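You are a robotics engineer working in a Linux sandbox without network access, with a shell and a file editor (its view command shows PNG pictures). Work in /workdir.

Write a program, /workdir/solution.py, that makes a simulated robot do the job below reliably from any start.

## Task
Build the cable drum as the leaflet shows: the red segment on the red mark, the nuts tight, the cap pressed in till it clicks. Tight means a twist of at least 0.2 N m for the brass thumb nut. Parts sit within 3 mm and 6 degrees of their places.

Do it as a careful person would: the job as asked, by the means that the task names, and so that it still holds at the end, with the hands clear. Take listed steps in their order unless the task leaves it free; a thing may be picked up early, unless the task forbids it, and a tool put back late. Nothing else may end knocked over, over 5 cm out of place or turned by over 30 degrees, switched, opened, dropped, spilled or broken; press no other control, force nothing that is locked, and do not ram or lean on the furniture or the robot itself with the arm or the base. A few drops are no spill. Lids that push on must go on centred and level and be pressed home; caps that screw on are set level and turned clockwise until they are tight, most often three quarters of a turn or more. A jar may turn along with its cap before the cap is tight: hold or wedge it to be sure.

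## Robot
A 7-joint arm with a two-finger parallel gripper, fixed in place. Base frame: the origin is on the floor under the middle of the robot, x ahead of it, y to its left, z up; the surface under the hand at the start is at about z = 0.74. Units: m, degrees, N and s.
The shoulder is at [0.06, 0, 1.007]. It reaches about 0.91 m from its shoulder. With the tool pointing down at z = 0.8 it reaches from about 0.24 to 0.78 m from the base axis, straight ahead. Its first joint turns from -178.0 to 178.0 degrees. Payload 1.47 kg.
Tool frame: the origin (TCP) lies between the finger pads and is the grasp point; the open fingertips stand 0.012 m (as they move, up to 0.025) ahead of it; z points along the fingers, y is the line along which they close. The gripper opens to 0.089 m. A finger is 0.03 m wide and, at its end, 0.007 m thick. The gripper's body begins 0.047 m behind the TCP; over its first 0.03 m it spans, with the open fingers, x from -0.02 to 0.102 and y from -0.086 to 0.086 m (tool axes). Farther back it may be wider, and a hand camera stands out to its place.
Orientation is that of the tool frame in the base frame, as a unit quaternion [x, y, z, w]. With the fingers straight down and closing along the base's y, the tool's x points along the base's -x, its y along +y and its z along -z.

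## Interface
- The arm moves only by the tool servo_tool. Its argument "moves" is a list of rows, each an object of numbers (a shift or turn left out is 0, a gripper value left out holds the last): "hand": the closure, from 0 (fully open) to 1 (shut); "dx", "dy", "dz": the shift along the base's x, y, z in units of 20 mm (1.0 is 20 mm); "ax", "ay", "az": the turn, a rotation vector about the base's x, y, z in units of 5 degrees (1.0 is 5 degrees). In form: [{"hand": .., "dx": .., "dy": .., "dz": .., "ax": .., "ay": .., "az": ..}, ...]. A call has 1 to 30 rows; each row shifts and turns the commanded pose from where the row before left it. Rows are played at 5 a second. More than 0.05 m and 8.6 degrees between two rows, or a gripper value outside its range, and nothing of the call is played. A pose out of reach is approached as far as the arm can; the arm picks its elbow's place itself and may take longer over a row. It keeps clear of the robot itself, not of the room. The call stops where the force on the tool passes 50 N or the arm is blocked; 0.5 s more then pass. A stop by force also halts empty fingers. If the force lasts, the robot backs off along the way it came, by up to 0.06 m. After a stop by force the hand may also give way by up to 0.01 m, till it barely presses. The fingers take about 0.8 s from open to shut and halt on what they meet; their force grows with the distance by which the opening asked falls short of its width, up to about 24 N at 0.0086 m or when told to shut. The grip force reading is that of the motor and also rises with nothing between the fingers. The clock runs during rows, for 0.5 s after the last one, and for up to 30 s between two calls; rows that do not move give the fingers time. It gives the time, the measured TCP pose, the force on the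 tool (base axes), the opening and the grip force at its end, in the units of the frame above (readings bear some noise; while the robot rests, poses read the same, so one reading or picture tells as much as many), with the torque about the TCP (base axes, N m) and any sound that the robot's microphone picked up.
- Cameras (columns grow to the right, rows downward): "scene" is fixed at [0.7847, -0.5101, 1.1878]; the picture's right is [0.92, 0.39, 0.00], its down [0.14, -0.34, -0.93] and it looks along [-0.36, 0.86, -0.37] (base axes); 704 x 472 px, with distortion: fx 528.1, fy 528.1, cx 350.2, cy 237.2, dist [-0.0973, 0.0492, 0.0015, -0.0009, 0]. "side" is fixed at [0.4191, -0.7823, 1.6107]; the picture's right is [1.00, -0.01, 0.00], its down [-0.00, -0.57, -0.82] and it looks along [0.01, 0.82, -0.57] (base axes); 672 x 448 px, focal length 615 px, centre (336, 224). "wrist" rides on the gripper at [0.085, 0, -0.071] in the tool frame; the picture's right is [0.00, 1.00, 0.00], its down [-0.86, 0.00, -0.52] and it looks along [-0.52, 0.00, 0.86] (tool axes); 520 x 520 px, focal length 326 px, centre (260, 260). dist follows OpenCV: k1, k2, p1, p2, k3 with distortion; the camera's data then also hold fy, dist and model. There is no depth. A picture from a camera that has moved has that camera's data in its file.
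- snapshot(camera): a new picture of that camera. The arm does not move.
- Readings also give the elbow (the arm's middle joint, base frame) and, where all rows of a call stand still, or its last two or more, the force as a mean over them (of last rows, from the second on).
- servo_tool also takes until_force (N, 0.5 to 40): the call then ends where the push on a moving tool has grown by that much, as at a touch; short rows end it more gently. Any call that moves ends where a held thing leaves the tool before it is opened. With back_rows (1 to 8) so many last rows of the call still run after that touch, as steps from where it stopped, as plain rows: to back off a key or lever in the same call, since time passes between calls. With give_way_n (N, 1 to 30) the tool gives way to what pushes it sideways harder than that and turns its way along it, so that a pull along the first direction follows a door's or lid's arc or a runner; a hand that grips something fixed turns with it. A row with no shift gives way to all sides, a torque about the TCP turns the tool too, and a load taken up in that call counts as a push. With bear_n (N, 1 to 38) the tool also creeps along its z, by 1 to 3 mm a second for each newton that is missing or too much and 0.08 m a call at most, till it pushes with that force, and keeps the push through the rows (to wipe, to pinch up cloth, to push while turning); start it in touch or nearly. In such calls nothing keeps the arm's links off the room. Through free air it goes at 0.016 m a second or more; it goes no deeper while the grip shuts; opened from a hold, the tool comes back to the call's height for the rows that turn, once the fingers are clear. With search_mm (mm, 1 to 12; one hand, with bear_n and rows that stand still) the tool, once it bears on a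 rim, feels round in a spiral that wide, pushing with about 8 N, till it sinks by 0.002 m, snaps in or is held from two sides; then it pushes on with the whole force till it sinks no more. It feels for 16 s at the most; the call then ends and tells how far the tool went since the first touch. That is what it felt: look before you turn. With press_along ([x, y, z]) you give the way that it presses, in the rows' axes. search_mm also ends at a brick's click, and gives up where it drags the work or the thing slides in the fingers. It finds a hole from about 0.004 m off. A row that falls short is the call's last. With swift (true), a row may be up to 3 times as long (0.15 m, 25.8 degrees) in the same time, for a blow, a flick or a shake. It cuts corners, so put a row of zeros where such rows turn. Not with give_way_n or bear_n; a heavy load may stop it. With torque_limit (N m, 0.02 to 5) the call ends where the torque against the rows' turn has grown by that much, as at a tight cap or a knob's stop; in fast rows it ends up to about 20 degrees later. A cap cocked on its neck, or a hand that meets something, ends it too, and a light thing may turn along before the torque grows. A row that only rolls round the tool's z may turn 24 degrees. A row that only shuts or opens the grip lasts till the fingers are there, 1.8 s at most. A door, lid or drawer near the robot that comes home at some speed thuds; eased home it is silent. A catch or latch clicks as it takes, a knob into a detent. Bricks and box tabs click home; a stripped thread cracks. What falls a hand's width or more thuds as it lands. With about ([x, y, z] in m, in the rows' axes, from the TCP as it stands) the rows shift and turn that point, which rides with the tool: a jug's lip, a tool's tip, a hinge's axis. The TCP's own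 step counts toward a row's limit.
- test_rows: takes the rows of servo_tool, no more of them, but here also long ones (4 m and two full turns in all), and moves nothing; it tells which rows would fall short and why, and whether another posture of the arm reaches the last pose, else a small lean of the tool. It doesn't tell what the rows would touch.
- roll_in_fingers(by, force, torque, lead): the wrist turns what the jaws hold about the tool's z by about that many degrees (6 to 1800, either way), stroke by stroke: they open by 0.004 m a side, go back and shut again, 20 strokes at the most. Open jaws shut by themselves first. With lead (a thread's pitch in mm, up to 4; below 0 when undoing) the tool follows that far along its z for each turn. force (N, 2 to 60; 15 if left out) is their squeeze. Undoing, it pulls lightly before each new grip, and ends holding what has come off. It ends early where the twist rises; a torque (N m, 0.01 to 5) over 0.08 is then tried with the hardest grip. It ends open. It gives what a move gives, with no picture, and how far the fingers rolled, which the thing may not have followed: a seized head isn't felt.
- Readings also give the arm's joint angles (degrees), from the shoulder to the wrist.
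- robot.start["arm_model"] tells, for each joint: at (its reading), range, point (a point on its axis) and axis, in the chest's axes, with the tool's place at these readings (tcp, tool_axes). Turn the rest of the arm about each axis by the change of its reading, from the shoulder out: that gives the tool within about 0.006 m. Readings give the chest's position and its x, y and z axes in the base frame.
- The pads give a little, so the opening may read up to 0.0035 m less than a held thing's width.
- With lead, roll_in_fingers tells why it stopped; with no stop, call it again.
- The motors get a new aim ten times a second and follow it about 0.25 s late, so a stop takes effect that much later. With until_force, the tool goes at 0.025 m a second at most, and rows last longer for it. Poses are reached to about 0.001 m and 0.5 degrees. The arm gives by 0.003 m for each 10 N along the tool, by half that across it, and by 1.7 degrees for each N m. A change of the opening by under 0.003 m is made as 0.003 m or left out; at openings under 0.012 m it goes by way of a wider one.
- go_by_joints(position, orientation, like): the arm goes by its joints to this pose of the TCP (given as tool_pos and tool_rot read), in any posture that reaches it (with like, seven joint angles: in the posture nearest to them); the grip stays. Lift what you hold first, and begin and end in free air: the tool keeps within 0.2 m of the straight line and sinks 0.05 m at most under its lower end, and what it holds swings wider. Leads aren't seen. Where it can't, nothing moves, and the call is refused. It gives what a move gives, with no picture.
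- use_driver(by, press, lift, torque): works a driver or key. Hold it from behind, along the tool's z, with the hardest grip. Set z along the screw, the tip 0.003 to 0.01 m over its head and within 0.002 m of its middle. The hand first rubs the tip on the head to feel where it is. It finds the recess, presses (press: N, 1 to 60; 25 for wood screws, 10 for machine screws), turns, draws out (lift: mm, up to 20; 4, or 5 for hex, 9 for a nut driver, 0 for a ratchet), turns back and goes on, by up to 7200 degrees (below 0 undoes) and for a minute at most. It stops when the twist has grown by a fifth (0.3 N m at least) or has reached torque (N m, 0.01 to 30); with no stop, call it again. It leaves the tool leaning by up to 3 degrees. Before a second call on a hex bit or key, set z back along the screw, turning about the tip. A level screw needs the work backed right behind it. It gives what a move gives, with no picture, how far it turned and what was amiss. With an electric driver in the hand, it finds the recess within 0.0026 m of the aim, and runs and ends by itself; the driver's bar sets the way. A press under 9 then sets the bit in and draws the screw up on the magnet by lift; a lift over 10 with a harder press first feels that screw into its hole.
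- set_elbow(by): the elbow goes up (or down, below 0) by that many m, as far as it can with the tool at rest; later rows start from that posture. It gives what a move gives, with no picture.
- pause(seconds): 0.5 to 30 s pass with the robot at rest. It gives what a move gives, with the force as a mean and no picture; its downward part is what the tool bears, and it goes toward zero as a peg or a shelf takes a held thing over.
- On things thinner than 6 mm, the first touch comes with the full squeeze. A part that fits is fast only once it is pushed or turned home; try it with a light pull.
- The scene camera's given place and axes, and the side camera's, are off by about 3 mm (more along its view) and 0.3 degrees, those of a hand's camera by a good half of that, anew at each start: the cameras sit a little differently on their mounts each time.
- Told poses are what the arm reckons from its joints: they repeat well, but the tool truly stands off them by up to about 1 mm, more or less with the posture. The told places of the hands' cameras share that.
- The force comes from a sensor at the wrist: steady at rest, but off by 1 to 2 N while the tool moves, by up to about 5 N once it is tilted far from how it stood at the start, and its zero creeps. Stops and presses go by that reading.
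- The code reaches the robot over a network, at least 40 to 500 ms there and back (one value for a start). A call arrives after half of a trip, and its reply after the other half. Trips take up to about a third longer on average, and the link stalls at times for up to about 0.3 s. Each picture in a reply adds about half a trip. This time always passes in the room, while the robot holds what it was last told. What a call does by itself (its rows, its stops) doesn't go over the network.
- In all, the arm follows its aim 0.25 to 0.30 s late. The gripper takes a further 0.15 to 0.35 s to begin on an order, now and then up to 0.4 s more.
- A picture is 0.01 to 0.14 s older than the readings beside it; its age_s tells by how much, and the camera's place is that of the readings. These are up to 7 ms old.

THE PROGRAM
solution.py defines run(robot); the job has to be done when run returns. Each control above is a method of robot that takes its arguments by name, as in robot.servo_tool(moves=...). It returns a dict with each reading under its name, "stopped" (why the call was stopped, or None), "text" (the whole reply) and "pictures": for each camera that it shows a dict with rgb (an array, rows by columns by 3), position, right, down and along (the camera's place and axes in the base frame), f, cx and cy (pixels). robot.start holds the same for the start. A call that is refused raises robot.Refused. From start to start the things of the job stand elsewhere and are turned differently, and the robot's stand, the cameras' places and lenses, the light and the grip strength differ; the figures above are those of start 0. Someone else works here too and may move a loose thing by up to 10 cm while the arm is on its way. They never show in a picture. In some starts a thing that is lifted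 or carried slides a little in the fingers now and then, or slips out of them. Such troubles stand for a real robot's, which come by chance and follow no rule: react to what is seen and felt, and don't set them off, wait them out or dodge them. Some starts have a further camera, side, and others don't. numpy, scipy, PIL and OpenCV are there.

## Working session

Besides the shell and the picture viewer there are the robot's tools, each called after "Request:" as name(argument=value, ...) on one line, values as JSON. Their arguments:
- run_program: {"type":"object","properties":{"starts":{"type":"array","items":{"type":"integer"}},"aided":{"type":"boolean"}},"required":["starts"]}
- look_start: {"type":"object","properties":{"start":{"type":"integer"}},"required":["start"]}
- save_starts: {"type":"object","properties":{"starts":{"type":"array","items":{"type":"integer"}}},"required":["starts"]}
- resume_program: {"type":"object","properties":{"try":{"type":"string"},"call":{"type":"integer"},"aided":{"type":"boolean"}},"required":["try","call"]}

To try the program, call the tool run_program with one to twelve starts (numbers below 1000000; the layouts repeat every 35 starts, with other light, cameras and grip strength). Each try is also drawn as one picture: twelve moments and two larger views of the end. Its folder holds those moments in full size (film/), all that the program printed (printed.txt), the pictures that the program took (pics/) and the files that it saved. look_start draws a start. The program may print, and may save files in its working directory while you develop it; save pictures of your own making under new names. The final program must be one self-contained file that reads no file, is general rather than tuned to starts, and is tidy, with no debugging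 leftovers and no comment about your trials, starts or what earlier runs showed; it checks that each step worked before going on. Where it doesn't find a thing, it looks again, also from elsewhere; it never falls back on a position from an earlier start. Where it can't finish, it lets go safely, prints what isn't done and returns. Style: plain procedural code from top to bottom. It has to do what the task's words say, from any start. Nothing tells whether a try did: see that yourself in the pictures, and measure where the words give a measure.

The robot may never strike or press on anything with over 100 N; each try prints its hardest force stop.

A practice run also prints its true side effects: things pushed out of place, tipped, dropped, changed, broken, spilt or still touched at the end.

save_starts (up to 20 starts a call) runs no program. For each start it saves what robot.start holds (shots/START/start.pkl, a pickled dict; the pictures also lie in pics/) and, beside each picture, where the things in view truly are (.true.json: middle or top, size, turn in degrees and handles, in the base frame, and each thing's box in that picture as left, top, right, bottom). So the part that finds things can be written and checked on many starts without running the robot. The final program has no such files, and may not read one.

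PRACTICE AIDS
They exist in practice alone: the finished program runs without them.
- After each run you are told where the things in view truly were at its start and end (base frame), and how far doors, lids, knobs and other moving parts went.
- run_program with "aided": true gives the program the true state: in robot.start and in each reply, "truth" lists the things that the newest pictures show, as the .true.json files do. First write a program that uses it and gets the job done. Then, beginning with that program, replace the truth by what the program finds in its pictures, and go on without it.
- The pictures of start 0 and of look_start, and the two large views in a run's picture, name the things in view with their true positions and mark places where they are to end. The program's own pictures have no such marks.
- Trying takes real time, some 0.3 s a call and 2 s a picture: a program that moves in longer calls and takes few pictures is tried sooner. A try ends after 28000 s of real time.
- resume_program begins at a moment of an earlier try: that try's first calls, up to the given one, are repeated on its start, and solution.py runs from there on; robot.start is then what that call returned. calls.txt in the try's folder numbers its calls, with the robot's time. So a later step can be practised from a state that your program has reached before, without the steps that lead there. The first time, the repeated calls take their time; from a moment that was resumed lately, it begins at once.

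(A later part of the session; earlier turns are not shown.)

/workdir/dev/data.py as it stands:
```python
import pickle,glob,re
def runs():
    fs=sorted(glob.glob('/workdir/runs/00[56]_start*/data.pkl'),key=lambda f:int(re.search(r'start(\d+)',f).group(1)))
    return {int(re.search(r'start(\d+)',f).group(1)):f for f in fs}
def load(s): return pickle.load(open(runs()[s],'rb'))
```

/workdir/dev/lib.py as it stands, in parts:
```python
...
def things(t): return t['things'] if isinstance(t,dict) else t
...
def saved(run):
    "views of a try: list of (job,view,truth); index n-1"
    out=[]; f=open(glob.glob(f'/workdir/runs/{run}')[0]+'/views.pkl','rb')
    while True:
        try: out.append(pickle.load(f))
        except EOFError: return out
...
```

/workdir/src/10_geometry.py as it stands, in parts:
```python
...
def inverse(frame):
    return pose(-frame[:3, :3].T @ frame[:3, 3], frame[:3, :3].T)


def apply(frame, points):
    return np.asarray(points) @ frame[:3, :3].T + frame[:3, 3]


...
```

```bash
cd /workdir && grep -v "^[0-9]* *call" runs/022_start63/log.txt | cut -c1-200 | sed -n '1,400p' | grep -v "seed\|lowered" | tail -90
```

```text
195  inspect white [32, 33] 0.79 [-190.1 50.5 12.1] tilt 0 yaw 178 moved [-0.3 -0.1 0.1] 
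195  plan (0.0, 'w24 t0 c0.0 g16', '[0.0 82.2 67.0] tilt 180 yaw 0')
204  last look 34 0.74 [0.6 -0.5 0.0 | -0.0 -0.0 0.1] 
210  gripped 0.0242 [0.1 0.5 -0.0 | 0.2 0.1 0.1] [-0.2, -0.2, 0.0]
219   grip 35 0.76 [-0.2 -0.1 -0.1 | 0.0 -0.2 0.2] 
227   seated [36] 0.73 [0.7 -0.0 -0.0 | -0.0 -0.0 0.1] 
227 STEP white 80
235  inspect white [37, 38] 0.75 [-209.2 -105.3 13.7] tilt 1 yaw 113 moved [0.0 0.1 1.4] 
235  plan (1.96, 'w24 t-15 c0.9 g16', '[68.8 45.3 66.3] tilt 165 yaw -53')
243  last look 39 0.69 [-0.1 0.3 -0.0 | 0.0 -0.0 0.1] 
248  gripped 0.0242 [-0.8 -0.1 0.1 | -0.2 -0.3 0.2] [0.3, 0.1, 0.5]
258   grip 40 0.48 [0.9 -0.9 0.1 | -0.1 0.1 -0.1] 
258   slid 40 0.65 [-0.1 -0.8 1.2 | -0.5 -0.1 -0.8] 
266   seated [41] 0.66 [0.3 -0.5 -0.1 | -0.0 0.0 0.1] 
266 STEP white 83
281  inspect white [42, 43] 0.81 [-342.2 -11.0 13.5] tilt 0 yaw 15 moved [0.2 0.1 1.1] 
281  plan (0.54, 'w24 t0 c0.0 g16', '[-71.2 41.1 67.0] tilt 180 yaw 60')
286  last look 44 0.77 [0.0 -0.4 -0.0 | -0.0 -0.0 0.1] 
292  gripped 0.0242 [0.6 -0.3 -0.3 | -0.2 0.1 -0.3] [-0.3, -0.4, -0.1]
296   grip 45 0.75 [0.4 -0.4 0.1 | 0.0 0.3 -0.1] 
304   seated [46] 0.75 [0.7 0.1 -0.0 | 0.0 0.0 -0.1] 
304 STEP white 85
314  inspect white [47, 48] 0.77 [-360.5 70.0 14.0] tilt 0 yaw 24 moved [0.6 -0.6 1.7] 
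314  plan (0.0, 'w24 t0 c0.0 g16', '[71.2 -41.1 67.0] tilt 180 yaw 60')
325  last look 49 0.73 [-0.6 0.3 -0.0 | 0.0 0.0 -0.2] 
330  gripped 0.0242 [-0.1 0.8 -0.0 | -0.4 0.1 0.1] [0.2, -0.4, 0.6]
339   grip 50 0.67 [0.4 0.3 0.2 | -0.0 0.4 0.1] 
347   seated [51] 0.75 [-0.4 0.0 0.0 | 0.0 0.0 0.0] 
347 STEP white 87
357  inspect white [52, 53] 0.72 [-377.7 -142.2 12.3] tilt 0 yaw 125 moved [-0.2 0.1 -1.8] 
357  plan (0.0, 'w24 t0 c0.0 g16', '[-71.2 -41.1 67.0] tilt 180 yaw 120')
364  last look 54 0.73 [0.2 -0.4 0.0 | -0.0 0.0 0.0] 
369  gripped 0.0242 [-0.4 -0.0 0.1 | -0.2 0.3 -0.3] [0.2, -0.3, 0.0]
374   grip 55 0.69 [0.5 -0.2 -0.1 | 0.0 -0.1 -0.1] 
382   seated [56] 0.75 [0.3 0.6 0.0 | 0.0 0.0 0.2] 
382 STEP sleeve 89
397  inspect sleeve [57, 58] 0.61 [108.2 -174.2 -1.0] tilt 0 yaw 45 moved [-0.0 0.2 -0.1] 
397  plan (1.53, 'w16 t-20 c0.3 g16', '[-25.9 44.9 70.2] tilt 160 yaw 120')
404  last look 59 0.67 [-0.4 -1.3 0.0 | 0.0 -0.0 0.0] 
410  gripped 0.0156 [-0.5 0.1 -0.6 | -0.1 -0.4 0.1] [0.5, -0.5, 0.9]
415   grip 60 0.71 [-0.6 -0.0 -0.0 | 0.0 0.1 -0.0] TRUTH [1.0 -0.0 -2.3] tilt 0 vs 0
419   grip 61 0.71 [0.1 0.3 -0.0 | 0.0 -0.0 -0.0] TRUTH [1.4 0.5 -2.3] tilt 1 vs 0
429   grip 62 0.71 [-0.2 -0.4 -0.0 | 0.0 0.0 -0.0] TRUTH [1.8 0.4 -2.7] tilt 1 vs 0
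450   grip 63 0.67 [-0.3 -0.1 -0.0 | 0.0 0.1 -0.0] TRUTH [2.0 0.6 -2.3] tilt 1 vs 0
450   slid 63 0.69 [1.2 -0.0 -2.0 | -0.1 -0.3 0.1] 
462   seated [64] 0.41 [0.5 0.1 -0.0 | -0.0 0.0 -0.0] 
462 STEP sleeve 92
478  inspect sleeve [65, 66] 0.48 [-120.9 -186.8 -5.0] tilt 90 yaw 180 moved [-0.8 -0.3 0.1] 
478  plan (5.8, 'w16 t60 c1.1 g16', '[77.5 -0.0 84.5] tilt 120 yaw 180')
492  last look 67 0.4 [0.1 -0.1 0.0 | -0.0 0.0 0.0] 
497  gripped 0.016 [-0.8 0.2 0.1 | -0.4 -0.1 0.5] [0.7, -0.3, 1.2]
504   grip 68 0.71 [0.0 -0.5 -0.0 | 0.0 0.0 0.0] 
512   seated [69] 0.69 [-0.7 -0.5 -0.0 | 0.0 0.0 0.0] 
512 STEP sleeve 97
526  inspect sleeve [70, 71] 0.57 [-53.8 -196.2 -5.0] tilt 90 yaw 2 moved [0.0 -0.1 -0.1] 
526  plan None
526  aside plan (9.61, 'w16 t-80 c0.7 g16', '[-312.0 -131.0 13.7] tilt 15 yaw -115')
526  aside plan (5.59, 'w24 t0 c2.0 g16', '[-252.0 -83.0 8.0] tilt 90 yaw -130')
545  last look 72 0.52 [0.2 0.1 -0.0 | 0.0 -0.0 0.0] 
550  gripped 0.0242 [-0.7 0.1 -0.1 | -0.1 0.0 0.1] [0.3, 0.7, -0.2]
555   grip 73 0.43 [-0.1 0.0 -0.0 | -0.0 0.0 0.0] 
572  inspect sleeve [74, 75] 0.65 [-252.5 -82.8 7.9] tilt 90 yaw -146 moved [-0.7 0.2 -0.7] 
572  plan (5.68, 'w16 t50 c1.2 g16', '[-3.0 -46.8 84.6] tilt 130 yaw 180')
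580  last look 76 0.57 [1.0 -0.7 0.0 | -0.0 0.0 0.1] 
585  gripped 0.0156 [0.1 -0.1 0.1 | 0.3 0.1 -0.1] [1.3, 0.6, 1.2]
592   grip 77 0.6 [-0.5 -0.5 -0.0 | -0.0 -0.1 -0.0] 
599   seated [78] 0.71 [-0.3 0.5 -0.0 | 0.0 0.0 0.0] 
599 STEP cheek 111
612  inspect cheek [79, 80] 0.89 [254.9 -0.7 13.5] tilt 0 yaw -0 moved [-0.5 -0.4 0.5] TRUTH [-0.0 -0.4 -2.5] tilt 0 vs 0
612   gone cap 0.01 [259.4 -140.6 15.4] tilt 0 yaw 45 [79, 80]
612   gone pin -0.01 [316.7 -134.9 35.7] tilt 0 yaw 45 [79, 80]
612   found cap 0.74 [240.9 -143.9 15.2] tilt 0 yaw 45 
612   found pin 0.62 [280.0 -127.4 9.0] tilt 90 yaw -32 
612  plan (0.0, 'w46 t0 c0.0 g16', '[-0.0 -0.0 89.3] tilt 180 yaw 120')
623  last look 81 0.86 [0.1 0.3 -0.0 | 0.1 0.0 0.0] TRUTH [-0.0 -0.4 -2.5] tilt 0 vs 0
629  gripped 0.046 [-0.3 -0.7 -0.2 | 0.0 -0.2 -0.1] [0.1, -0.5, 0.2]
635   carry failed False
635  DROPPED [-0.1 0.6 124.8] tilt 180 yaw 120
645  inspect cheek [82, 83] 0.45 [-3.2 3.1 44.8] tilt 6 yaw 0 moved [-0.2 4.8 24.8] TRUTH [180.5 -185.8 -33.8] tilt 0 vs 6
662  inspect cheek [84, 85] 0.47 [-3.6 1.8 43.0] tilt 7 yaw 1 moved [-1.1 -0.7 -1.7] TRUTH [181.8 -185.3 -32.0] tilt 0 vs 7
679  inspect cheek [86, 87] 0.48 [-4.1 2.1 43.4] tilt 8 yaw 1 moved [-0.2 0.6 0.3] TRUTH [182.1 -186.0 -32.4] tilt 0 vs 8
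695  inspect cheek [88, 89] 0.48 [-2.1 -4.1 44.3] tilt 8 yaw 0 moved [-2.9 -5.9 1.0] TRUTH [185.7 -178.8 -33.3] tilt 0 vs 8
712  inspect cheek [90, 91] 0.48 [-4.1 2.7 44.0] tilt 8 yaw 0 moved [3.4 6.3 -0.4] TRUTH [181.6 -186.4 -32.9] tilt 0 vs 8
729  inspect cheek [92, 93] 0.45 [-3.8 2.9 43.4] tilt 8 yaw 3 moved [0.3 -0.1 -0.5] TRUTH [181.1 -186.3 -32.4] tilt 0 vs 8
745  inspect cheek [94, 95] 0.47 [-4.0 2.7 43.5] tilt 8 yaw 0 moved [-0.3 0.0 0.1] TRUTH [181.5 -186.4 -32.5] tilt 0 vs 8
762  inspect cheek [96, 97] 0.47 [-3.8 3.0 43.3] tilt 8 yaw 0 moved [0.4 0.1 -0.2] TRUTH [181.0 -186.5 -32.3] tilt 0 vs 8
778  inspect cheek [98, 99] 0.47 [-4.2 2.6 43.6] tilt 8 yaw 2 moved [-0.6 0.0 0.3] TRUTH [181.8 -186.5 -32.6] tilt 0 vs 8
794  inspect cheek [100, 101] 0.48 [-4.4 2.0 43.4] tilt 9 yaw 1 moved [-0.5 -0.3 -0.2] TRUTH [182.5 -186.2 -32.4] tilt 0 vs 9
811  inspect cheek [102, 103] 0.46 [-4.5 2.1 43.6] tilt 9 yaw 4 moved [-0.1 0.2 0.2] TRUTH [182.5 -186.3 -32.6] tilt 0 vs 9
827  inspect cheek [104, 105] 0.44 [-1.4 4.1 43.7] tilt 7 yaw -1 moved [3.6 -0.8 0.1] TRUTH [178.1 -185.3 -32.7] tilt 0 vs 7
```

```bash
cd /workdir && cat dev/lib.py dev/v.py dev/r.py dev/f.py dev/build.sh; ls runs/022_start63 runs/022_start63/film
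```

```text
import glob,sys,os,pickle,time
sys.path.insert(0,'/workdir/dev')
for _f in sorted(glob.glob('/workdir/src/*.py')): exec(compile(open(_f).read(),_f,'exec'))
import data as DATA
np.set_printoptions(precision=3,suppress=True,linewidth=200)
B45=about(Z,-45)
KIND={'red rim segment':'red','white rim segment':'white','spacer sleeve':'sleeve','brass thumb nut':'nut','anchor pin':'pin','shaft cap':'cap','top drum cheek':'cheek'}
def things(t): return t['things'] if isinstance(t,dict) else t
def offline(s):
    "job and views from collected data"
    D=DATA.load(s); st=pickle.load(open(f'/workdir/shots/{s}/start.pkl','rb'))
    job=dict(robot=None,reading=st,arm=arm_sizes(st),parts=[],held=None,mount=np.eye(4))
    job['camera_on_tool']=inverse(tool_pose(job))@camera_pose(st['pictures']['wrist'])
    from truth import truth
    ch=[t for t in truth(s) if t['name']=='top drum cheek'][0]
    job['kit']=pose(np.r_[ch['centre'][:2],.7533]-B45@[.255,0,0],B45)
    V=[]; job['leaflet']=job['kit']@LEAFLET_PLACE
    for d in D:
        job['reading']=d['reading']; v=make_view(job,d['pic']); v['tag']=d['tag']; v['truth']=things(d['truth']); V.append(v)
    return job,V,st
def draw(view,items,margin=25,size=300,blockers=[]):
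    "crop around the models, edges drawn"
    P=[project(view,seen_edges(view,sh,fr,blockers)[0]) for sh,fr in items]
    c=project(view,np.array([fr[:3,3] for _,fr in items])); A=np.vstack(P+[c]); mid=(A.min(0)+A.max(0))/2; half=(A.max(0)-A.min(0)).max()/2+margin; k=size/(2*half)
    M=np.array([[k,0,size/2-k*mid[0]],[0,k,size/2-k*mid[1]]]); im=cv2.warpAffine(view['image'][...,::-1].astype(np.uint8),M,(size,size),flags=cv2.INTER_CUBIC)
    for p in np.vstack(P): 
        q=np.round(M@[*p,1]).astype(int)
        if (q>0).all() and (q<size-1).all(): im[q[1]-(size>250):q[1]+1,q[0]-(size>250):q[0]+1]=(0,255,0)
    return im
def sheet(ims,cols,name='a'):
    ims=list(ims)
    while len(ims)%cols: ims.append(ims[0]*0)
    cv2.imwrite(f'/workdir/view/{name}.png',np.vstack([np.hstack(ims[k:k+cols]) for k in range(0,len(ims),cols)]))
def saved(run):
    "views of a try: list of (job,view,truth); index n-1"
    out=[]; f=open(glob.glob(f'/workdir/runs/{run}')[0]+'/views.pkl','rb')
    while True:
        try: out.append(pickle.load(f))
        except EOFError: return out
def revive(entry):
    p,job,truth=entry; job.setdefault('leaflet',job['kit']@LEAFLET_PLACE); job.setdefault('rounds',0); job.setdefault('shunned',[]); job.setdefault('amiss',[]); job.setdefault('clicked',False); LOG['truth']=truth; p=dict(p); p['rgb']=cv2.imdecode(p['rgb'],1); v=make_view(job,p); v['n']=0; v['truth']=truth and things(truth); return job,v
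#!/usr/bin/env python3
# v.py run n n n ... [-s size] [-c cols] [-z]: saved wrist views with the believed parts drawn (-z: zoom on the TCP)
exec(open('/workdir/dev/lib.py').read())
A=sys.argv[2:]; size=380; cols=4; zoom='-z' in A; raw='-r' in A; A=[a for a in A if a not in('-z','-r')]
if '-s' in A: i=A.index('-s'); size=int(A[i+1]); del A[i:i+2]
if '-c' in A: i=A.index('-c'); cols=int(A[i+1]); del A[i:i+2]
ims=[]; run=sys.argv[1]; S=saved(run)
for a in A:
    if '_' in a: S=saved(a); continue
    job,v=revive(S[int(a)-1]); k=size/(260 if zoom else 520); o=np.array([130,190]) if zoom else np.zeros(2)
    im=cv2.warpAffine(v['image'][...,::-1].astype(np.uint8),np.c_[np.eye(2)*k,-o*k+(k-1)/2],(size,size),flags=cv2.INTER_CUBIC)
    for p in [] if raw else job['parts']:
        fr=v['tool']@job['grip'] if p is job['held'] else p['pose']
        for q in ((project(v,seen_edges(v,MODELS[p['kind']],fr,obstacles(job,p))[0])-o+.5)*k-.5).round().astype(int):
            if (q>=0).all() and (q<size).all(): im[q[1],q[0]]=(255,0,255) if p is job['held'] else (0,255,0)
    cv2.putText(im,a,(3,16),0,.6,(0,255,255),2); ims.append(im)
sheet(ims,min(cols,len(ims)))
#!/usr/bin/env python3
# r.py NNN [start ...]: the notable lines of the logs of a run
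import sys,glob,re,os
for d in sorted(glob.glob(f'/workdir/runs/{sys.argv[1]}_start*'),key=lambda d:int(d.split('start')[-1])):
    s=d.split('start')[-1]
    if sys.argv[2:] and s not in sys.argv[2:]: continue
    L=open(d+'/log.txt').read().split('\n'); pr=open(d+'/printed.txt').read().strip() if os.path.exists(d+'/printed.txt') else ''
    print('==',s,pr[-300:] if 'Traceback' in pr else pr[:90],'t',L[-2].split()[0]); step=''; k=0; seen=set(); out=[]
    for l in L:
        w=l.split()
        if len(w)<2: continue
        if w[1]=='STEP': k+=1; step=f'{k}:{w[2]}'; seen=set(); continue
        if w[1] in('seed',): continue
        again=w[1] in seen and w[1] in('inspect','lowered'); seen.add(w[1])
        if (again or ('TRUTH' in l and w[1] in('inspect','grip') and 'cheek' not in step and max(abs(float(x)) for x in l.split('TRUTH [')[1].split(']')[0].split())>3.5) or w[1] in('gone','DROPPED','slid','travel','carry','blocked','aside') or 'plan None' in l or (w[1]=='found' and k) or ('thud' in l or 'crack' in l)
            or (w[1]=='call' and 'stopped' in l and 'touch' not in l and 'torque grew' not in l) or w[1]=='drum' or (w[1]=='twist' and float(w[2])<.22)):
            out.append(step+' '+re.sub(r'np.float64|\s+',' ',l)[:190])
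    n=int(os.environ.get('N',14)); print('\n'.join(out[:n]+([f'... {len(out)-n} more'] if len(out)>n else [])))
import sys,glob,re,numpy as np
for d in sorted(glob.glob(f'/workdir/runs/{sys.argv[1]}_start*')):
    L=open(d+'/log.txt').read().split('\n')
    F=[np.hypot(*eval(l.split(' F ')[1].split(']')[0]+']')[:2]) for l in L if 'torque_limit' in l]
    print(d.split('start')[-1],'side max %.0f mean %.1f n %d'%(max(F,default=0),np.mean(F) if F else 0,len(F)),[l.split()[2]+'/'+l.split()[3] for l in L if ' twist ' in l])
#!/bin/bash
# build.sh [extra.py]: concatenates src/*.py (and an experiment whose run() overrides) into solution.py
cd /workdir; cat src/*.py $@ > solution.py; python3 -m py_compile solution.py
runs/022_start63:
calls.txt
film
film.png
log.txt
pics
printed.txt
solution.py
views.pkl

runs/022_start63/film:
00_0s.png
01_28s.png
02_55s.png
03_106s.png
04_162s.png
05_207s.png
06_274s.png
07_343s.png
08_426s.png
09_538s.png
10_707s.png
11_833s.png
```

```bash
cd /workdir && grep -n "^6[0-4][0-9] " runs/022_start63/log.txt | cut -c1-260; python3 dev/v.py 022_start63 79 80 81 82 83 84 -c 3 -s 400
```

```text
157:610       call 290 go_by_joints  F [-0.4, -0.6, 0.3] {}
158:612  inspect cheek [79, 80] 0.89 [254.9 -0.7 13.5] tilt 0 yaw -0 moved [-0.5 -0.4 0.5] TRUTH [-0.0 -0.4 -2.5] tilt 0 vs 0
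159:612   gone cap 0.01 [259.4 -140.6 15.4] tilt 0 yaw 45 [79, 80]
160:612   gone pin -0.01 [316.7 -134.9 35.7] tilt 0 yaw 45 [79, 80]
161:612    seed cap 0.86 [246.0 -140.0 0.0] [80, 79] 0.74
162:612   found cap 0.74 [240.9 -143.9 15.2] tilt 0 yaw 45 
163:612    seed pin 0.76 [279.0 -128.0 0.0] [80, 79] 0.62
164:612   found pin 0.62 [280.0 -127.4 9.0] tilt 90 yaw -32 
165:612  plan (0.0, 'w46 t0 c0.0 g16', '[-0.0 -0.0 89.3] tilt 180 yaw 120')
166:623  last look 81 0.86 [0.1 0.3 -0.0 | 0.1 0.0 0.0] TRUTH [-0.0 -0.4 -2.5] tilt 0 vs 0
167:629  gripped 0.046 [-0.3 -0.7 -0.2 | 0.0 -0.2 -0.1] [0.1, -0.5, 0.2]
168:630       call 299   F [-0.1, -0.1, 0.1] {'stopped': 'row 4: the held thing left the tool'}
169:635   carry failed False
170:635  DROPPED [-0.1 0.6 124.8] tilt 180 yaw 120
171:645  inspect cheek [82, 83] 0.45 [-3.2 3.1 44.8] tilt 6 yaw 0 moved [-0.2 4.8 24.8] TRUTH [180.5 -185.8 -33.8] tilt 0 vs 6
```

View /workdir/view/a.png

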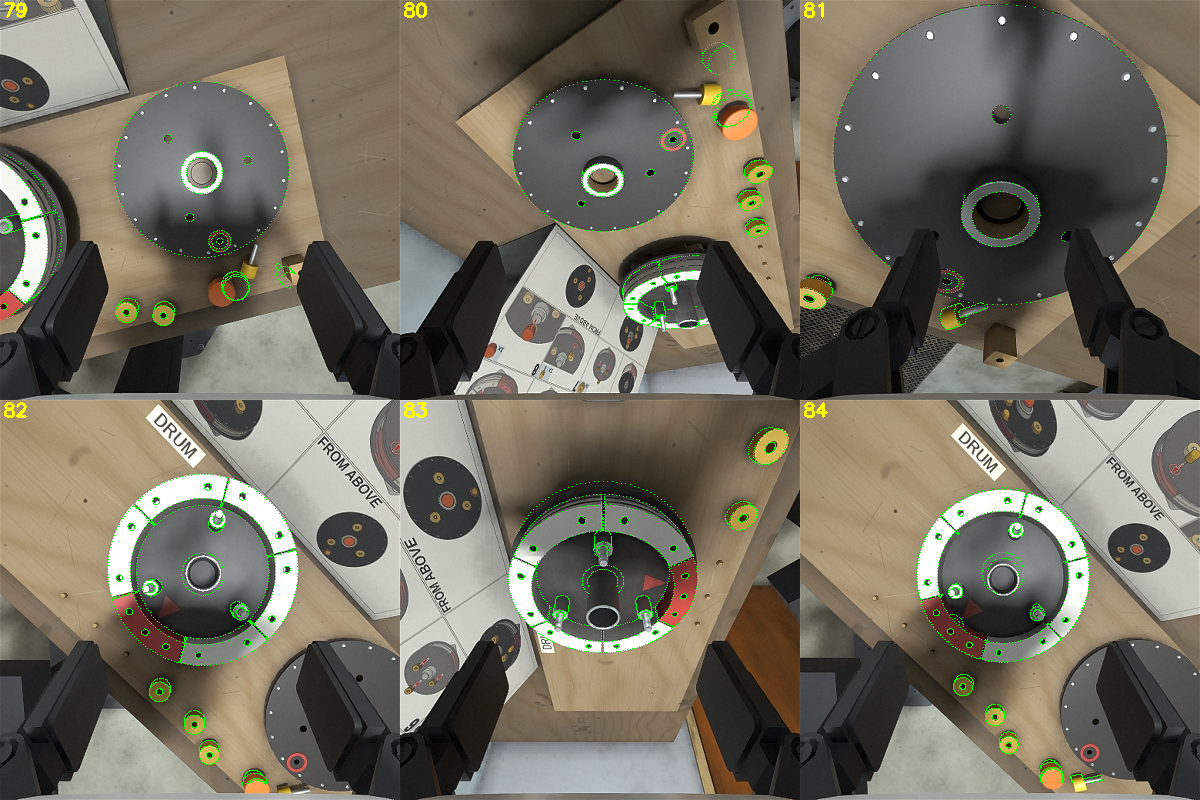

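```bash
cd /workdir && cat > /tmp/a.py <<'E'
exec(open('/workdir/dev/lib.py').read())
S=saved('022_start63')
last={}
for n,(p,job,truth) in enumerate(S,1):
    if truth is None: continue
    for t in things(truth):
        if t['name'] in('anchor pin','shaft cap'):
            c=apply(inverse(job['kit']),t['centre'])*1e3
            if n>5 and (t['name'] not in last or norm(c-last[t['name']])>1.5):
                print(n,job['reading']['t'],t['name'],c.round(1),t.get('tilt'), apply(inverse(job['kit']),job['reading']['tool_pos']).round(3)); last[t['name']]=c
            elif n>5: print('   ',n,t['name'][-3:],end=';')
E
python3 /tmp/a.py; grep -h "left the tool" runs/02[12]_*/log.txt | cut -c1-150
```

```text
6 27.7 anchor pin [ 318.4 -135.5   23.7] 5 [-0.361  0.024  0.15 ]
6 27.7 shaft cap [ 260.4 -141.    10.7] 0 [-0.361  0.024  0.15 ]
    7 pin;    7 cap;    8 pin;    8 cap;    9 pin;    9 cap;    10 pin;    10 cap;    11 pin;    11 cap;    12 pin;    12 cap;    13 pin;    13 cap;    14 pin;    14 cap;    15 pin;    15 cap;    16 pin;    16 cap;    17 pin;    17 cap;    18 pin;    18 cap;    19 pin;    19 cap;    20 pin;    20 cap;    21 pin;    21 cap;    22 pin;    22 cap;    23 pin;    23 cap;    24 pin;    24 cap;    25 pin;    25 cap;    26 pin;    26 cap;    27 pin;    27 cap;    28 pin;    28 cap;    29 pin;    29 cap;    30 pin;    30 cap;    31 pin;    31 cap;    32 pin;    32 cap;    33 pin;    33 cap;    34 pin;    34 cap;    35 pin;    35 cap;    36 pin;    36 cap;    37 pin;    37 cap;    38 pin;    38 cap;    39 pin;    39 cap;    40 pin;    40 cap;    41 pin;    41 cap;    42 pin;    42 cap;    43 pin;    43 cap;    44 pin;    44 cap;    45 pin;    45 cap;    46 pin;    46 cap;    47 pin;    47 cap;    48 pin;    48 cap;    49 pin;    49 cap;    50 pin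;    50 cap;    51 pin;    51 cap;    52 pin;    52 cap;    53 pin;    53 cap;    54 pin;    54 cap;    55 pin;    55 cap;    56 pin;    56 cap;    57 pin;    57 cap;    58 pin;    58 cap;    59 pin;    59 cap;    60 pin;    60 cap;    61 pin;    61 cap;    62 pin;    62 cap;63 449.7 anchor pin [ 286.7 -116.3   10.7] 91 [-0.026  0.046  0.121]
63 449.7 shaft cap [ 242.  -143.8   10.7] 0 [-0.026  0.046  0.121]
    64 pin;    64 cap;    65 pin;    65 cap;    66 pin;    66 cap;    67 pin;    67 cap;    68 pin;    68 cap;    69 pin;    69 cap;    70 pin;    70 cap;    71 pin;    71 cap;    72 pin;    72 cap;    73 pin;    73 cap;    74 pin;    74 cap;    75 pin;    75 cap;    76 pin;    76 cap;    77 pin;    77 cap;    78 pin;    78 cap;    79 pin;    79 cap;    80 pin;    80 cap;    81 pin;    81 cap;    82 pin;    82 cap;    83 pin;    83 cap;    84 pin;    84 cap;    85 pin;    85 cap;    86 pin;    86 cap;    87 pin;    87 cap;    88 pin;    88 cap;    89 pin;    89 cap;    90 pin;    90 cap;    91 pin;    91 cap;    92 pin;    92 cap;    93 pin;    93 cap;    94 pin;    94 cap;    95 pin;    95 cap;    96 pin;    96 cap;    97 pin;    97 cap;    98 pin;    98 cap;    99 pin;    99 cap;    100 pin;    100 cap;    101 pin;    101 cap;    102 pin;    102 cap;    103 pin;    103 cap;    104 pin;    104 cap;    105 pin;    105 cap;409       call 186   F [-0.1, 0.3, -0.1] {'stopped': 'row 1: the held thing left the tool'}
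756       call 320   F [0.8, -0.1, 0.0] {'stopped': 'row 8: the held thing left the tool'}
1078       call 418   F [-0.6, -0.4, 0.9] {'stopped': 'row 1: the held thing left the tool'}
152       call 65   F [0.3, 0.2, -0.1] {'stopped': 'row 4: the held thing left the tool'}
194       call 83   F [-0.3, 0.1, -0.1] {'stopped': 'row 4: the held thing left the tool'}
1007       call 522   F [0.2, -0.7, -1.2] {'stopped': 'row 4: the held thing left the tool', 'stops so far': '4, the hardest at 63 N'}
1051       call 542   F [-0.3, -0.4, -1.3] {'stopped': 'row 4: the held thing left the tool', 'stops so far': '4, the hardest at 63 N'}
1143       call 581   F [-0.9, -0.4, -1.2] {'stopped': 'row 4: the held thing left the tool', 'stops so far': '4, the hardest at 63 N'}
1183       call 599   F [-0.7, -0.3, -1.4] {'stopped': 'row 4: the held thing left the tool', 'stops so far': '4, the hardest at 63 N'}
1252       call 630   F [-0.2, -0.1, -1.4] {'stopped': 'row 4: the held thing left the tool', 'stops so far': '4, the hardest at 63 N'}
1292       call 648   F [-0.4, 0.0, -1.1] {'stopped': 'row 4: the held thing left the tool', 'stops so far': '4, the hardest at 63 N'}
1330       call 666   F [-0.3, 0.4, -1.3] {'stopped': 'row 4: the held thing left the tool', 'stops so far': '4, the hardest at 63 N'}
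180       call 68   F [0.2, 0.2, 0.2] {'stopped': 'row 6: the held thing left the tool', 'heard': 'thud'}
311       call 125   F [-0.2, -0.3, 0.4] {'stopped': 'row 8: the held thing left the tool'}
560       call 253   F [-0.6, 0.5, -0.5] {'stopped': 'row 8: the held thing left the tool'}
1196       call 539   F [-0.6, 0.6, 0.0] {'stopped': 'row 6: the held thing left the tool'}
1354       call 613   F [-0.6, 0.2, 0.6] {'stopped': 'row 4: the held thing left the tool'}
1412       call 638   F [-0.6, 0.2, 0.1] {'stopped': 'row 4: the held thing left the tool'}
210       call 89   F [0.3, -0.3, 0.0] {'stopped': 'row 4: the held thing left the tool'}
246       call 108   F [0.2, 0.3, -0.1] {'stopped': 'row 5: the held thing left the tool'}
909       call 423   F [-0.2, 0.0, -0.7] {'stopped': 'row 4: the held thing left the tool'}
630       call 299   F [-0.1, -0.1, 0.1] {'stopped': 'row 4: the held thing left the tool'}
281       call 111   F [0.0, -0.5, 0.2] {'stopped': 'row 8: the held thing left the tool'}
231       call 93   F [-0.2, 0.6, -0.2] {'stopped': 'row 5: the held thing left the tool'}
517       call 243   F [-0.8, 0.1, -0.7] {'stopped': 'row 1: the held thing left the tool'}
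1150       call 529   F [-0.6, 0.6, 0.4] {'stopped': 'row 9: the held thing left the tool', 'heard': 'thud'}
1360       call 624   F [-0.2, 0.9, 0.7] {'stopped': 'row 17: the held thing left the tool', 'heard': 'thud'}
1501       call 684   F [-0.9, 0.7, 0.5] {'stopped': 'row 4: the held thing left the tool'}
```

```bash
cd /workdir; N=40 python3 dev/r.py 022 49 61
```

```text
== 49 The drum is built. t 1536
2:white 229 inspect white [35, 36] 0.79 [-190.2 -110.2 12.2] tilt 0 yaw -179 moved [-0.5 -0.0 -1.1] 
3:white 302 slid 43 0.63 [0.9 -1.0 -1.1 | -0.2 0.2 -1.0] 
5:white 356 gone white -0.03 [-190.1 50.0 12.2] tilt 0 yaw 178 [50]
5:white 356 found white 0.67 [-226.3 10.4 15.8] tilt 1 yaw 180 TRUTH [0.6 -1.9 -3.1] tilt 0 vs 1
5:white 378 slid 53 0.71 [3.0 0.3 0.2 | -0.0 0.3 -1.3] 
6:white 416 slid 59 0.69 [0.2 -0.2 1.0 | -0.2 0.5 -0.4] 
7:sleeve 464 lowered [0.8 1.1 44.9 | 0.2 -0.1 0.1] [-0.5, 0.4, -0.2]
7:sleeve 471 lowered [-0.2 -1.3 -0.9 | -0.3 -0.1 -0.0] [-0.7, 0.5, -0.6]
8:sleeve 514 lowered [0.4 -0.5 -0.6 | 0.2 -0.2 -0.1] [0.5, -2.3, 3.3]
9:sleeve 536 plan None
9:sleeve 536 aside plan (9.46, 'w16 t-80 c0.7 g16', '[-312.0 -131.0 13.7] tilt 15 yaw -115')
9:sleeve 536 aside plan (4.69, 'w16 t70 c1.6 g16', '[-312.0 -131.0 8.0] tilt 90 yaw 118')
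9:sleeve 560 call 253 F [-0.6, 0.5, -0.5] {'stopped': 'row 8: the held thing left the tool'}
9:sleeve 560 travel failed True [-118.1 122.9 -30.4 | 12.8 7.5 -64.5] [64.3, 7.7, 3.6, 129.8, -0.5, 58.5, 45.1] [ 83. 13. 0. 134. 39. 27. 89.]
9:sleeve 560 carry failed False
9:sleeve 560 DROPPED [-142.2 -134.5 80.5] tilt 164 yaw 67
9:sleeve 623 found sleeve 0.56 [-93.4 -62.8 8.2] tilt 90 yaw -71 
9:sleeve 636 inspect sleeve [91, 92] 0.46 [-93.7 -62.9 9.4] tilt 90 yaw -71 moved [-0.3 0.1 1.2] 
12:nut 832 plan None
12:nut 832 aside plan (6.69, 'w25 t-90 c0.4 g16', '[-300.0 -119.0 13.6] tilt 24 yaw -115')
12:nut 832 aside plan (0.52, 'w25 t-120 c0.1 g16', '[-300.0 -119.0 12.7] tilt 90 yaw -62')
12:nut 870 inspect nut [110, 111] 0.45 [-8.0 -181.0 -0.2] tilt 90 yaw 1 moved [-0.0 -0.1 0.1] 
12:nut 870 plan None
12:nut 870 aside plan (11.23, 'w25 t-90 c0.4 g16', '[-204.0 -119.0 13.6] tilt 24 yaw -115')
12:nut 870 aside plan (5.21, 'w25 t-90 c0.0 g16', '[-180.0 -47.0 12.7] tilt 90 yaw -62')
12:nut 907 inspect nut [114, 115] 0.43 [-300.7 -117.7 12.9] tilt 90 yaw 35 moved [0.1 1.1 -0.6] 
12:nut 907 plan None
12:nut 907 aside plan (2.58, 'w25 t-90 c0.2 g16', '[-408.0 -143.0 -2.4] tilt 24 yaw -115')
12:nut 947 inspect nut [118, 119] 0.49 [-176.8 -45.9 12.9] tilt 90 yaw 14 moved [2.8 -1.6 -0.7] 
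12:nut 947 plan None
12:nut 947 aside plan (2.72, 'w25 t-90 c0.2 g16', '[-312.0 -131.0 10.6] tilt 24 yaw -115')
12:nut 988 inspect nut [122, 123] 0.64 [-410.1 -147.7 -4.7] tilt 0 yaw 45 moved [-5.0 -2.1 -3.5] 
12:nut 988 gone nut 0.05 [-312.3 -131.5 12.1] tilt 24 yaw -115 [122]
12:nut 1058 found nut 0.68 [-314.8 -136.7 8.2] tilt 0 yaw 45 
13:nut 1196 call 539 F [-0.6, 0.6, 0.0] {'stopped': 'row 6: the held thing left the tool'}
13:nut 1196 travel failed True [227.8 -52.5 24.9 | -0.1 -0.1 10.4] [50.1, 11.5, 24.7, 126.1, -6.6, 43.5, 74.4] [ 49. 19. 0. 110. 0. 51. 33.]
13:nut 1196 carry failed False
13:nut 1196 DROPPED [-225.1 -77.0 91.5] tilt 180 yaw 50
13:nut 1204 found nut 0.67 [-267.1 -105.6 8.2] tilt 0 yaw 45 
13:nut 1212 inspect nut [143, 144] 0.67 [-266.9 -105.4 8.4] tilt 0 yaw 45 moved [0.3 0.1 0.2] 
... 11 more
== 61 The drum is built. t 1350
3:white 210 call 89 F [0.3, -0.3, 0.0] {'stopped': 'row 4: the held thing left the tool'}
3:white 210 DROPPED [-190.5 -108.4 69.4] tilt 180 yaw 1
3:white 219 found white 0.76 [-191.3 -109.7 12.1] tilt 0 yaw -179 
3:white 229 inspect white [31, 32] 0.78 [-307.8 5.1 13.8] tilt 1 yaw 83 moved [0.3 0.0 0.4] 
3:white 246 call 108 F [0.2, 0.3, -0.1] {'stopped': 'row 5: the held thing left the tool'}
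3:white 246 travel failed True [290.8 -245.2 -53.4 | -0.6 0.6 -143.5] [36.0, 17.3, 23.1, 106.5, -4.1, 64.2, 21.6] [ 17. 28. 0. 101. 8. 48. 116.]
3:white 246 carry failed False
3:white 246 DROPPED [-306.5 8.7 149.4] tilt 173 yaw 84
3:white 255 found white 0.77 [-309.8 5.0 14.5] tilt 0 yaw 84 
3:white 266 inspect white [36, 37] 0.72 [-371.7 124.8 8.4] tilt 19 yaw -35 moved [0.4 0.1 -1.9] 
7:sleeve 452 lowered [0.2 0.2 45.1 | -0.2 -0.1 0.0] [-0.3, 0.4, 0.4]
7:sleeve 455 lowered [-0.3 -0.1 45.2 | 0.4 0.2 0.4] [-0.2, 0.3, 0.5]
7:sleeve 458 lowered [1.3 2.0 45.1 | -0.3 0.5 0.1] [-0.2, 0.6, 0.5]
7:sleeve 463 lowered [-0.0 -0.2 45.3 | 0.4 0.1 -0.6] [-0.2, 0.5, 0.1]
7:sleeve 470 lowered [-0.2 -1.4 -0.7 | -0.0 -0.1 0.5] [0.0, 0.0, 1.8]
9:sleeve 566 lowered [0.3 -0.1 45.4 | 0.1 -0.1 -0.0] [-0.1, 0.7, 0.2]
9:sleeve 569 lowered [-0.3 0.9 45.5 | 0.1 -0.2 0.0] [-0.1, 0.6, 0.0]
9:sleeve 572 lowered [1.4 1.7 45.3 | -0.1 0.4 0.0] [-0.4, 0.4, 0.2]
9:sleeve 577 lowered [0.2 1.2 45.5 | 0.1 -0.1 0.1] [-0.4, 0.0, 0.0]
9:sleeve 580 lowered [-0.7 0.2 45.5 | 0.3 -0.1 0.3] [-0.1, 0.1, 0.0]
9:sleeve 584 lowered [1.8 0.6 45.4 | -0.3 -0.3 -0.2] [-0.1, 0.1, 0.0]
9:sleeve 590 lowered [-2.6 -0.6 -0.5 | 0.1 0.3 -0.3] [0.0, 0.2, 0.5]
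11:nut 657 plan None
11:nut 657 aside plan (0.73, 'w25 t-40 c0.3 g16', '[-180.0 -11.0 8.0] tilt 0 yaw 145')
11:nut 707 inspect nut [88, 89] 0.64 [0.9 -125.0 8.2] tilt 0 yaw 45 moved [0.3 -0.6 0.0] 
11:nut 728 travel failed False [35.1 75.9 50.0 | -0.0 -0.0 0.4] [15.3, 4.0, 1.7, 139.7, -0.5, 36.6, -12.6] [ 25. 8. 0. 125. -0. 48. -6.]
11:nut 744 lowered [0.3 -0.3 15.3 | 0.1 0.2 0.1] [-0.2, 0.4, -0.8]
11:nut 748 lowered [-0.7 -0.6 5.3 | 0.1 0.1 0.1] [-0.3, 0.4, 0.0]
12:nut 854 plan None
12:nut 854 aside plan (5.05, 'w25 t-70 c0.2 g16', '[-348.0 -35.0 10.6] tilt 24 yaw 145')
12:nut 854 aside plan (0.77, 'w25 t-90 c0.1 g16', '[-168.0 -11.0 12.7] tilt 90 yaw -157')
12:nut 896 inspect nut [98, 99] 0.64 [-251.9 -9.4 8.5] tilt 0 yaw 45 moved [-0.2 0.7 -0.8] 
12:nut 909 call 423 F [-0.2, 0.0, -0.7] {'stopped': 'row 4: the held thing left the tool'}
12:nut 909 DROPPED [-252.8 -10.1 66.2] tilt 180 yaw 30
12:nut 919 found nut 0.65 [-256.7 -7.6 8.2] tilt 0 yaw 45 
12:nut 927 inspect nut [103, 104] 0.63 [-256.4 -6.9 8.4] tilt 0 yaw 45 moved [0.7 0.2 0.2] 
12:nut 954 lowered [0.1 -0.2 5.5 | -0.3 0.2 -0.0] [-0.4, 0.2, -1.9]
13:nut 1062 plan None
13:nut 1062 aside plan (4.3, 'w25 t-70 c0.0 g16', '[-324.0 -23.0 10.6] tilt 24 yaw -155')
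13:nut 1109 inspect nut [113, 114] 0.59 [-326.4 -20.2 8.4] tilt 0 yaw 45 moved [-0.9 3.8 -3.0] 
```

```bash
cd /workdir && N=50 python3 dev/r.py 022 66 42
```

```text
== 42 The drum is built. t 1074
3:white 208 slid 29 0.29 [-6.6 0.5 -7.3 | -0.0 -0.1 0.3] TRUTH [7.4 -0.4 9.3] tilt 2 vs 0
3:white 208 carry failed True
3:white 214 grip 30 0.28 [-0.3 0.0 -0.0 | -0.0 -0.0 0.0] TRUTH [7.4 -0.3 8.6] tilt 2 vs 0
3:white 229 drum [-0.2 0.0 0.0 | -0.0 -0.0 -0.0] 0.7583921464175497 0.7513375764916558
3:white 240 inspect white [33, 34] 0.8 [-317.5 -110.3 13.8] tilt 1 yaw 179 moved [0.2 0.1 0.5] 
6:white 382 slid 51 0.69 [-0.6 -0.5 2.0 | 0.3 -0.2 -1.5] 
13:nut 823 plan None
13:nut 823 aside plan (3.47, 'w25 t-90 c0.2 g16', '[-324.0 -131.0 10.6] tilt 24 yaw -115')
13:nut 871 inspect nut [87, 88] 0.69 [-326.9 -136.5 8.3] tilt 0 yaw 45 moved [-6.2 -1.7 -3.5] 
15:cap 1055 lowered [0.3 0.6 9.8 | 0.2 -0.3 0.0] [-0.6, 0.0, 0.6]
15:cap 1058 lowered [-0.4 1.3 2.1 | 0.3 -0.3 0.5] [-0.7, -1.0, 6.0]
== 66 The drum is built. t 1570
2:white 231 call 93 F [-0.2, 0.6, -0.2] {'stopped': 'row 5: the held thing left the tool'}
2:white 231 travel failed True [145.6 -105.0 -28.0 | 0.2 0.1 168.7] [52.3, 19.4, -4.0, 107.2, 1.8, 53.4, 81.1] [ 31. 30. 0. 96. -0. 54. -104.]
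2:white 231 carry failed False
2:white 231 DROPPED [-177.4 52.8 124.6] tilt 180 yaw 12
2:white 244 found white 0.79 [-189.7 48.0 12.1] tilt 0 yaw -179 
2:white 258 inspect white [37, 38] 0.78 [-334.2 -0.5 12.3] tilt 0 yaw 65 moved [-0.2 0.0 -1.5] 
2:white 288 lowered [0.3 0.2 -0.7 | 0.2 0.2 0.2] [-2.2, -1.0, 3.2]
5:white 403 slid 56 0.42 [-2.7 0.4 4.0 | 0.0 -1.4 1.0] TRUTH [3.4 0.7 -3.4] tilt 1 vs 2
5:white 405 grip 57 0.43 [0.1 0.1 0.0 | 0.0 -0.1 0.0] TRUTH [3.4 0.3 -3.8] tilt 2 vs 0
5:white 411 grip 58 0.23 [0.1 -0.1 0.0 | -0.0 -0.0 0.1] TRUTH [3.1 0.1 -6.8] tilt 8 vs 0
5:white 411 slid 58 0.36 [-1.9 -0.1 -2.2 | -0.1 7.5 0.2] TRUTH [4.9 0.3 -4.7] tilt 8 vs 7
5:white 416 lowered [0.7 0.1 14.0 | 0.3 -0.3 -0.2] [-1.1, -0.2, 0.6]
5:white 419 lowered [-0.4 0.2 13.8 | 0.2 0.2 -0.2] [-1.2, 0.0, 0.8]
5:white 422 lowered [1.0 1.0 13.9 | 0.2 0.0 0.3] [-0.8, -0.2, 0.3]
5:white 424 grip 59 0.18 [0.3 0.1 0.0 | 0.0 0.1 0.0] TRUTH [4.0 0.6 -8.1] tilt 9 vs 0
5:white 424 slid 59 0.37 [1.5 0.0 -6.4 | -0.4 11.7 1.9] TRUTH [2.2 0.6 -1.9] tilt 9 vs 12
5:white 429 lowered [0.4 0.2 14.6 | 0.2 -0.3 -0.3] [-0.6, 0.0, -0.7]
5:white 432 lowered [-1.7 0.4 12.8 | -0.0 0.2 0.2] [-0.5, -0.3, 0.6]
5:white 435 lowered [1.0 -0.3 13.6 | -0.0 0.1 0.2] [-2.5, -1.6, 0.1]
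5:white 438 lowered [-3.3 0.1 12.7 | 0.0 -0.0 -0.3] [-0.6, 0.0, 0.3]
5:white 441 lowered [3.2 -1.7 12.4 | -0.0 -0.3 0.1] [-2.8, -2.8, 1.1]
5:white 444 lowered [-0.9 -1.0 12.6 | -0.1 0.1 -0.4] [-0.6, 0.2, 0.2]
5:white 447 lowered [-0.9 1.4 12.8 | 0.1 0.2 0.1] [-0.4, 0.0, -0.5]
5:white 448 slid 60 0.28 [1.8 1.6 -3.8 | 0.2 -1.1 0.7] TRUTH [0.1 -0.8 0.6] tilt 9 vs 1
5:white 453 lowered [-0.1 0.1 24.3 | -0.1 0.1 -0.1] [-0.6, -0.1, -0.6]
5:white 456 lowered [-0.8 0.0 23.5 | 0.2 -0.1 -0.1] [-0.3, 0.1, -0.3]
5:white 459 lowered [2.2 1.0 21.8 | -0.1 0.6 -0.1] [-0.3, 0.4, 0.4]
5:white 462 lowered [-1.3 0.2 22.6 | -0.1 -0.2 -0.1] [-0.6, -0.1, 0.5]
5:white 465 lowered [2.9 -0.2 21.6 | -0.1 -0.4 0.4] [-0.6, -0.4, -0.1]
5:white 468 lowered [-0.3 -1.5 22.2 | 0.2 0.1 -0.1] [-1.0, -0.1, -0.1]
5:white 471 lowered [0.6 1.0 22.2 | 0.2 0.2 -0.1] [-0.6, -0.1, 0.1]
5:white 473 grip 61 0.07 [0.2 -0.2 0.0 | 0.0 0.3 -0.0] TRUTH [0.5 -0.9 4.9] tilt 10 vs 0
5:white 473 slid 61 0.24 [3.3 0.3 6.6 | 0.1 0.0 0.1] TRUTH [-2.8 -1.2 -1.7] tilt 10 vs 0
5:white 480 grip 62 0.02 [0.2 -0.2 0.0 | -0.0 0.2 -0.0] TRUTH [0.8 -0.4 7.0] tilt 14 vs 0
5:white 495 drum [0.4 0.2 0.0 | -0.0 -0.0 0.3] 0.7575021275877283 0.7133850473115786
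5:white 504 inspect white [65, 66] 0.78 [-189.6 48.2 12.2] tilt 0 yaw -179 moved [0.2 0.0 0.1] 
5:white 517 call 243 F [-0.8, 0.1, -0.7] {'stopped': 'row 1: the held thing left the tool'}
5:white 517 travel failed True [120.6 -247.9 28.5 | -0.0 -0.0 59.3] [78.7, 27.8, -31.4, 110.1, 18.9, 47.4, 81.9] [ 20. 14. 0. 121. -0. 45. 5.]
5:white 517 carry failed False
5:white 517 DROPPED [-189.5 48.3 67.5] tilt 180 yaw 1
5:white 532 found white 0.8 [-194.0 38.8 12.1] tilt 0 yaw 168 
5:white 546 inspect white [70, 71] 0.79 [-193.9 38.7 12.2] tilt 0 yaw 168 moved [0.0 -0.1 0.1] 
5:white 569 lowered [-0.2 0.3 -0.4 | 0.2 -0.2 0.3] [-0.9, 0.0, 1.5]
6:white 614 lowered [0.1 -0.5 -0.6 | -0.3 -0.1 0.2] [-1.9, -0.3, 0.5]
7:sleeve 656 lowered [-0.3 0.9 45.4 | 0.3 0.2 -0.1] [-1.3, 0.3, 0.1]
7:sleeve 662 lowered [-0.4 -1.2 -0.6 | 0.1 0.0 -0.0] [-1.1, 0.0, 0.4]
8:sleeve 686 plan None
8:sleeve 686 aside plan (5.77, 'w24 t0 c1.9 g16', '[-252.0 -23.0 8.0] tilt 90 yaw -48')
8:sleeve 733 inspect sleeve [91, 92] 0.53 [-37.9 -189.9 -5.0] tilt 90 yaw 179 moved [0.3 0.1 0.1] 
13:nut 1150 call 529 F [-0.6, 0.6, 0.4] {'stopped': 'row 9: the held thing left the tool', 'heard': 'thud'}
... 20 more
```

```bash
cd /workdir && grep -v "call" runs/022_start66/log.txt | awk '$1>=385 && $1<=412' | cut -c1-170; grep -v "call" runs/022_start42/log.txt | awk '$1>=190 && $1<=215' | cut -c1-170; python3 dev/v.py 022_start66 55 56 57 58 022_start42 28 29 -c 3 -s 450
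```

```text
390  last look 55 0.72 [-0.4 0.6 -0.0 | -0.0 0.0 -0.2] 
395  gripped 0.0243 [0.3 0.1 -0.1 | -0.2 0.2 0.2] [-0.4, 0.4, 0.3]
403   grip 56 0.25 [0.4 0.1 0.0 | 0.0 0.2 0.0] 
403   slid 56 0.42 [-2.7 0.4 4.0 | 0.0 -1.4 1.0] TRUTH [3.4 0.7 -3.4] tilt 1 vs 2
405   grip 57 0.43 [0.1 0.1 0.0 | 0.0 -0.1 0.0] TRUTH [3.4 0.3 -3.8] tilt 2 vs 0
409   lowered [0.1 -0.5 13.6 | 0.3 -0.2 -0.2] [-1.2, -0.3, 0.6]
411   grip 58 0.23 [0.1 -0.1 0.0 | -0.0 -0.0 0.1] TRUTH [3.1 0.1 -6.8] tilt 8 vs 0
411   slid 58 0.36 [-1.9 -0.1 -2.2 | -0.1 7.5 0.2] TRUTH [4.9 0.3 -4.7] tilt 8 vs 7
195  last look 28 0.81 [-0.1 -0.2 -0.0 | -0.0 -0.0 -0.2] 
201  gripped 0.0237 [0.2 -0.4 -0.2 | 0.2 -0.1 -0.0] [-0.9, 0.4, 0.7]
208   grip 29 0.04 [0.0 0.2 -0.0 | 0.0 -0.0 -0.0] 
208   slid 29 0.29 [-6.6 0.5 -7.3 | -0.0 -0.1 0.3] TRUTH [7.4 -0.4 9.3] tilt 2 vs 0
208   carry failed True
214   grip 30 0.28 [-0.3 0.0 -0.0 | -0.0 -0.0 0.0] TRUTH [7.4 -0.3 8.6] tilt 2 vs 0
```

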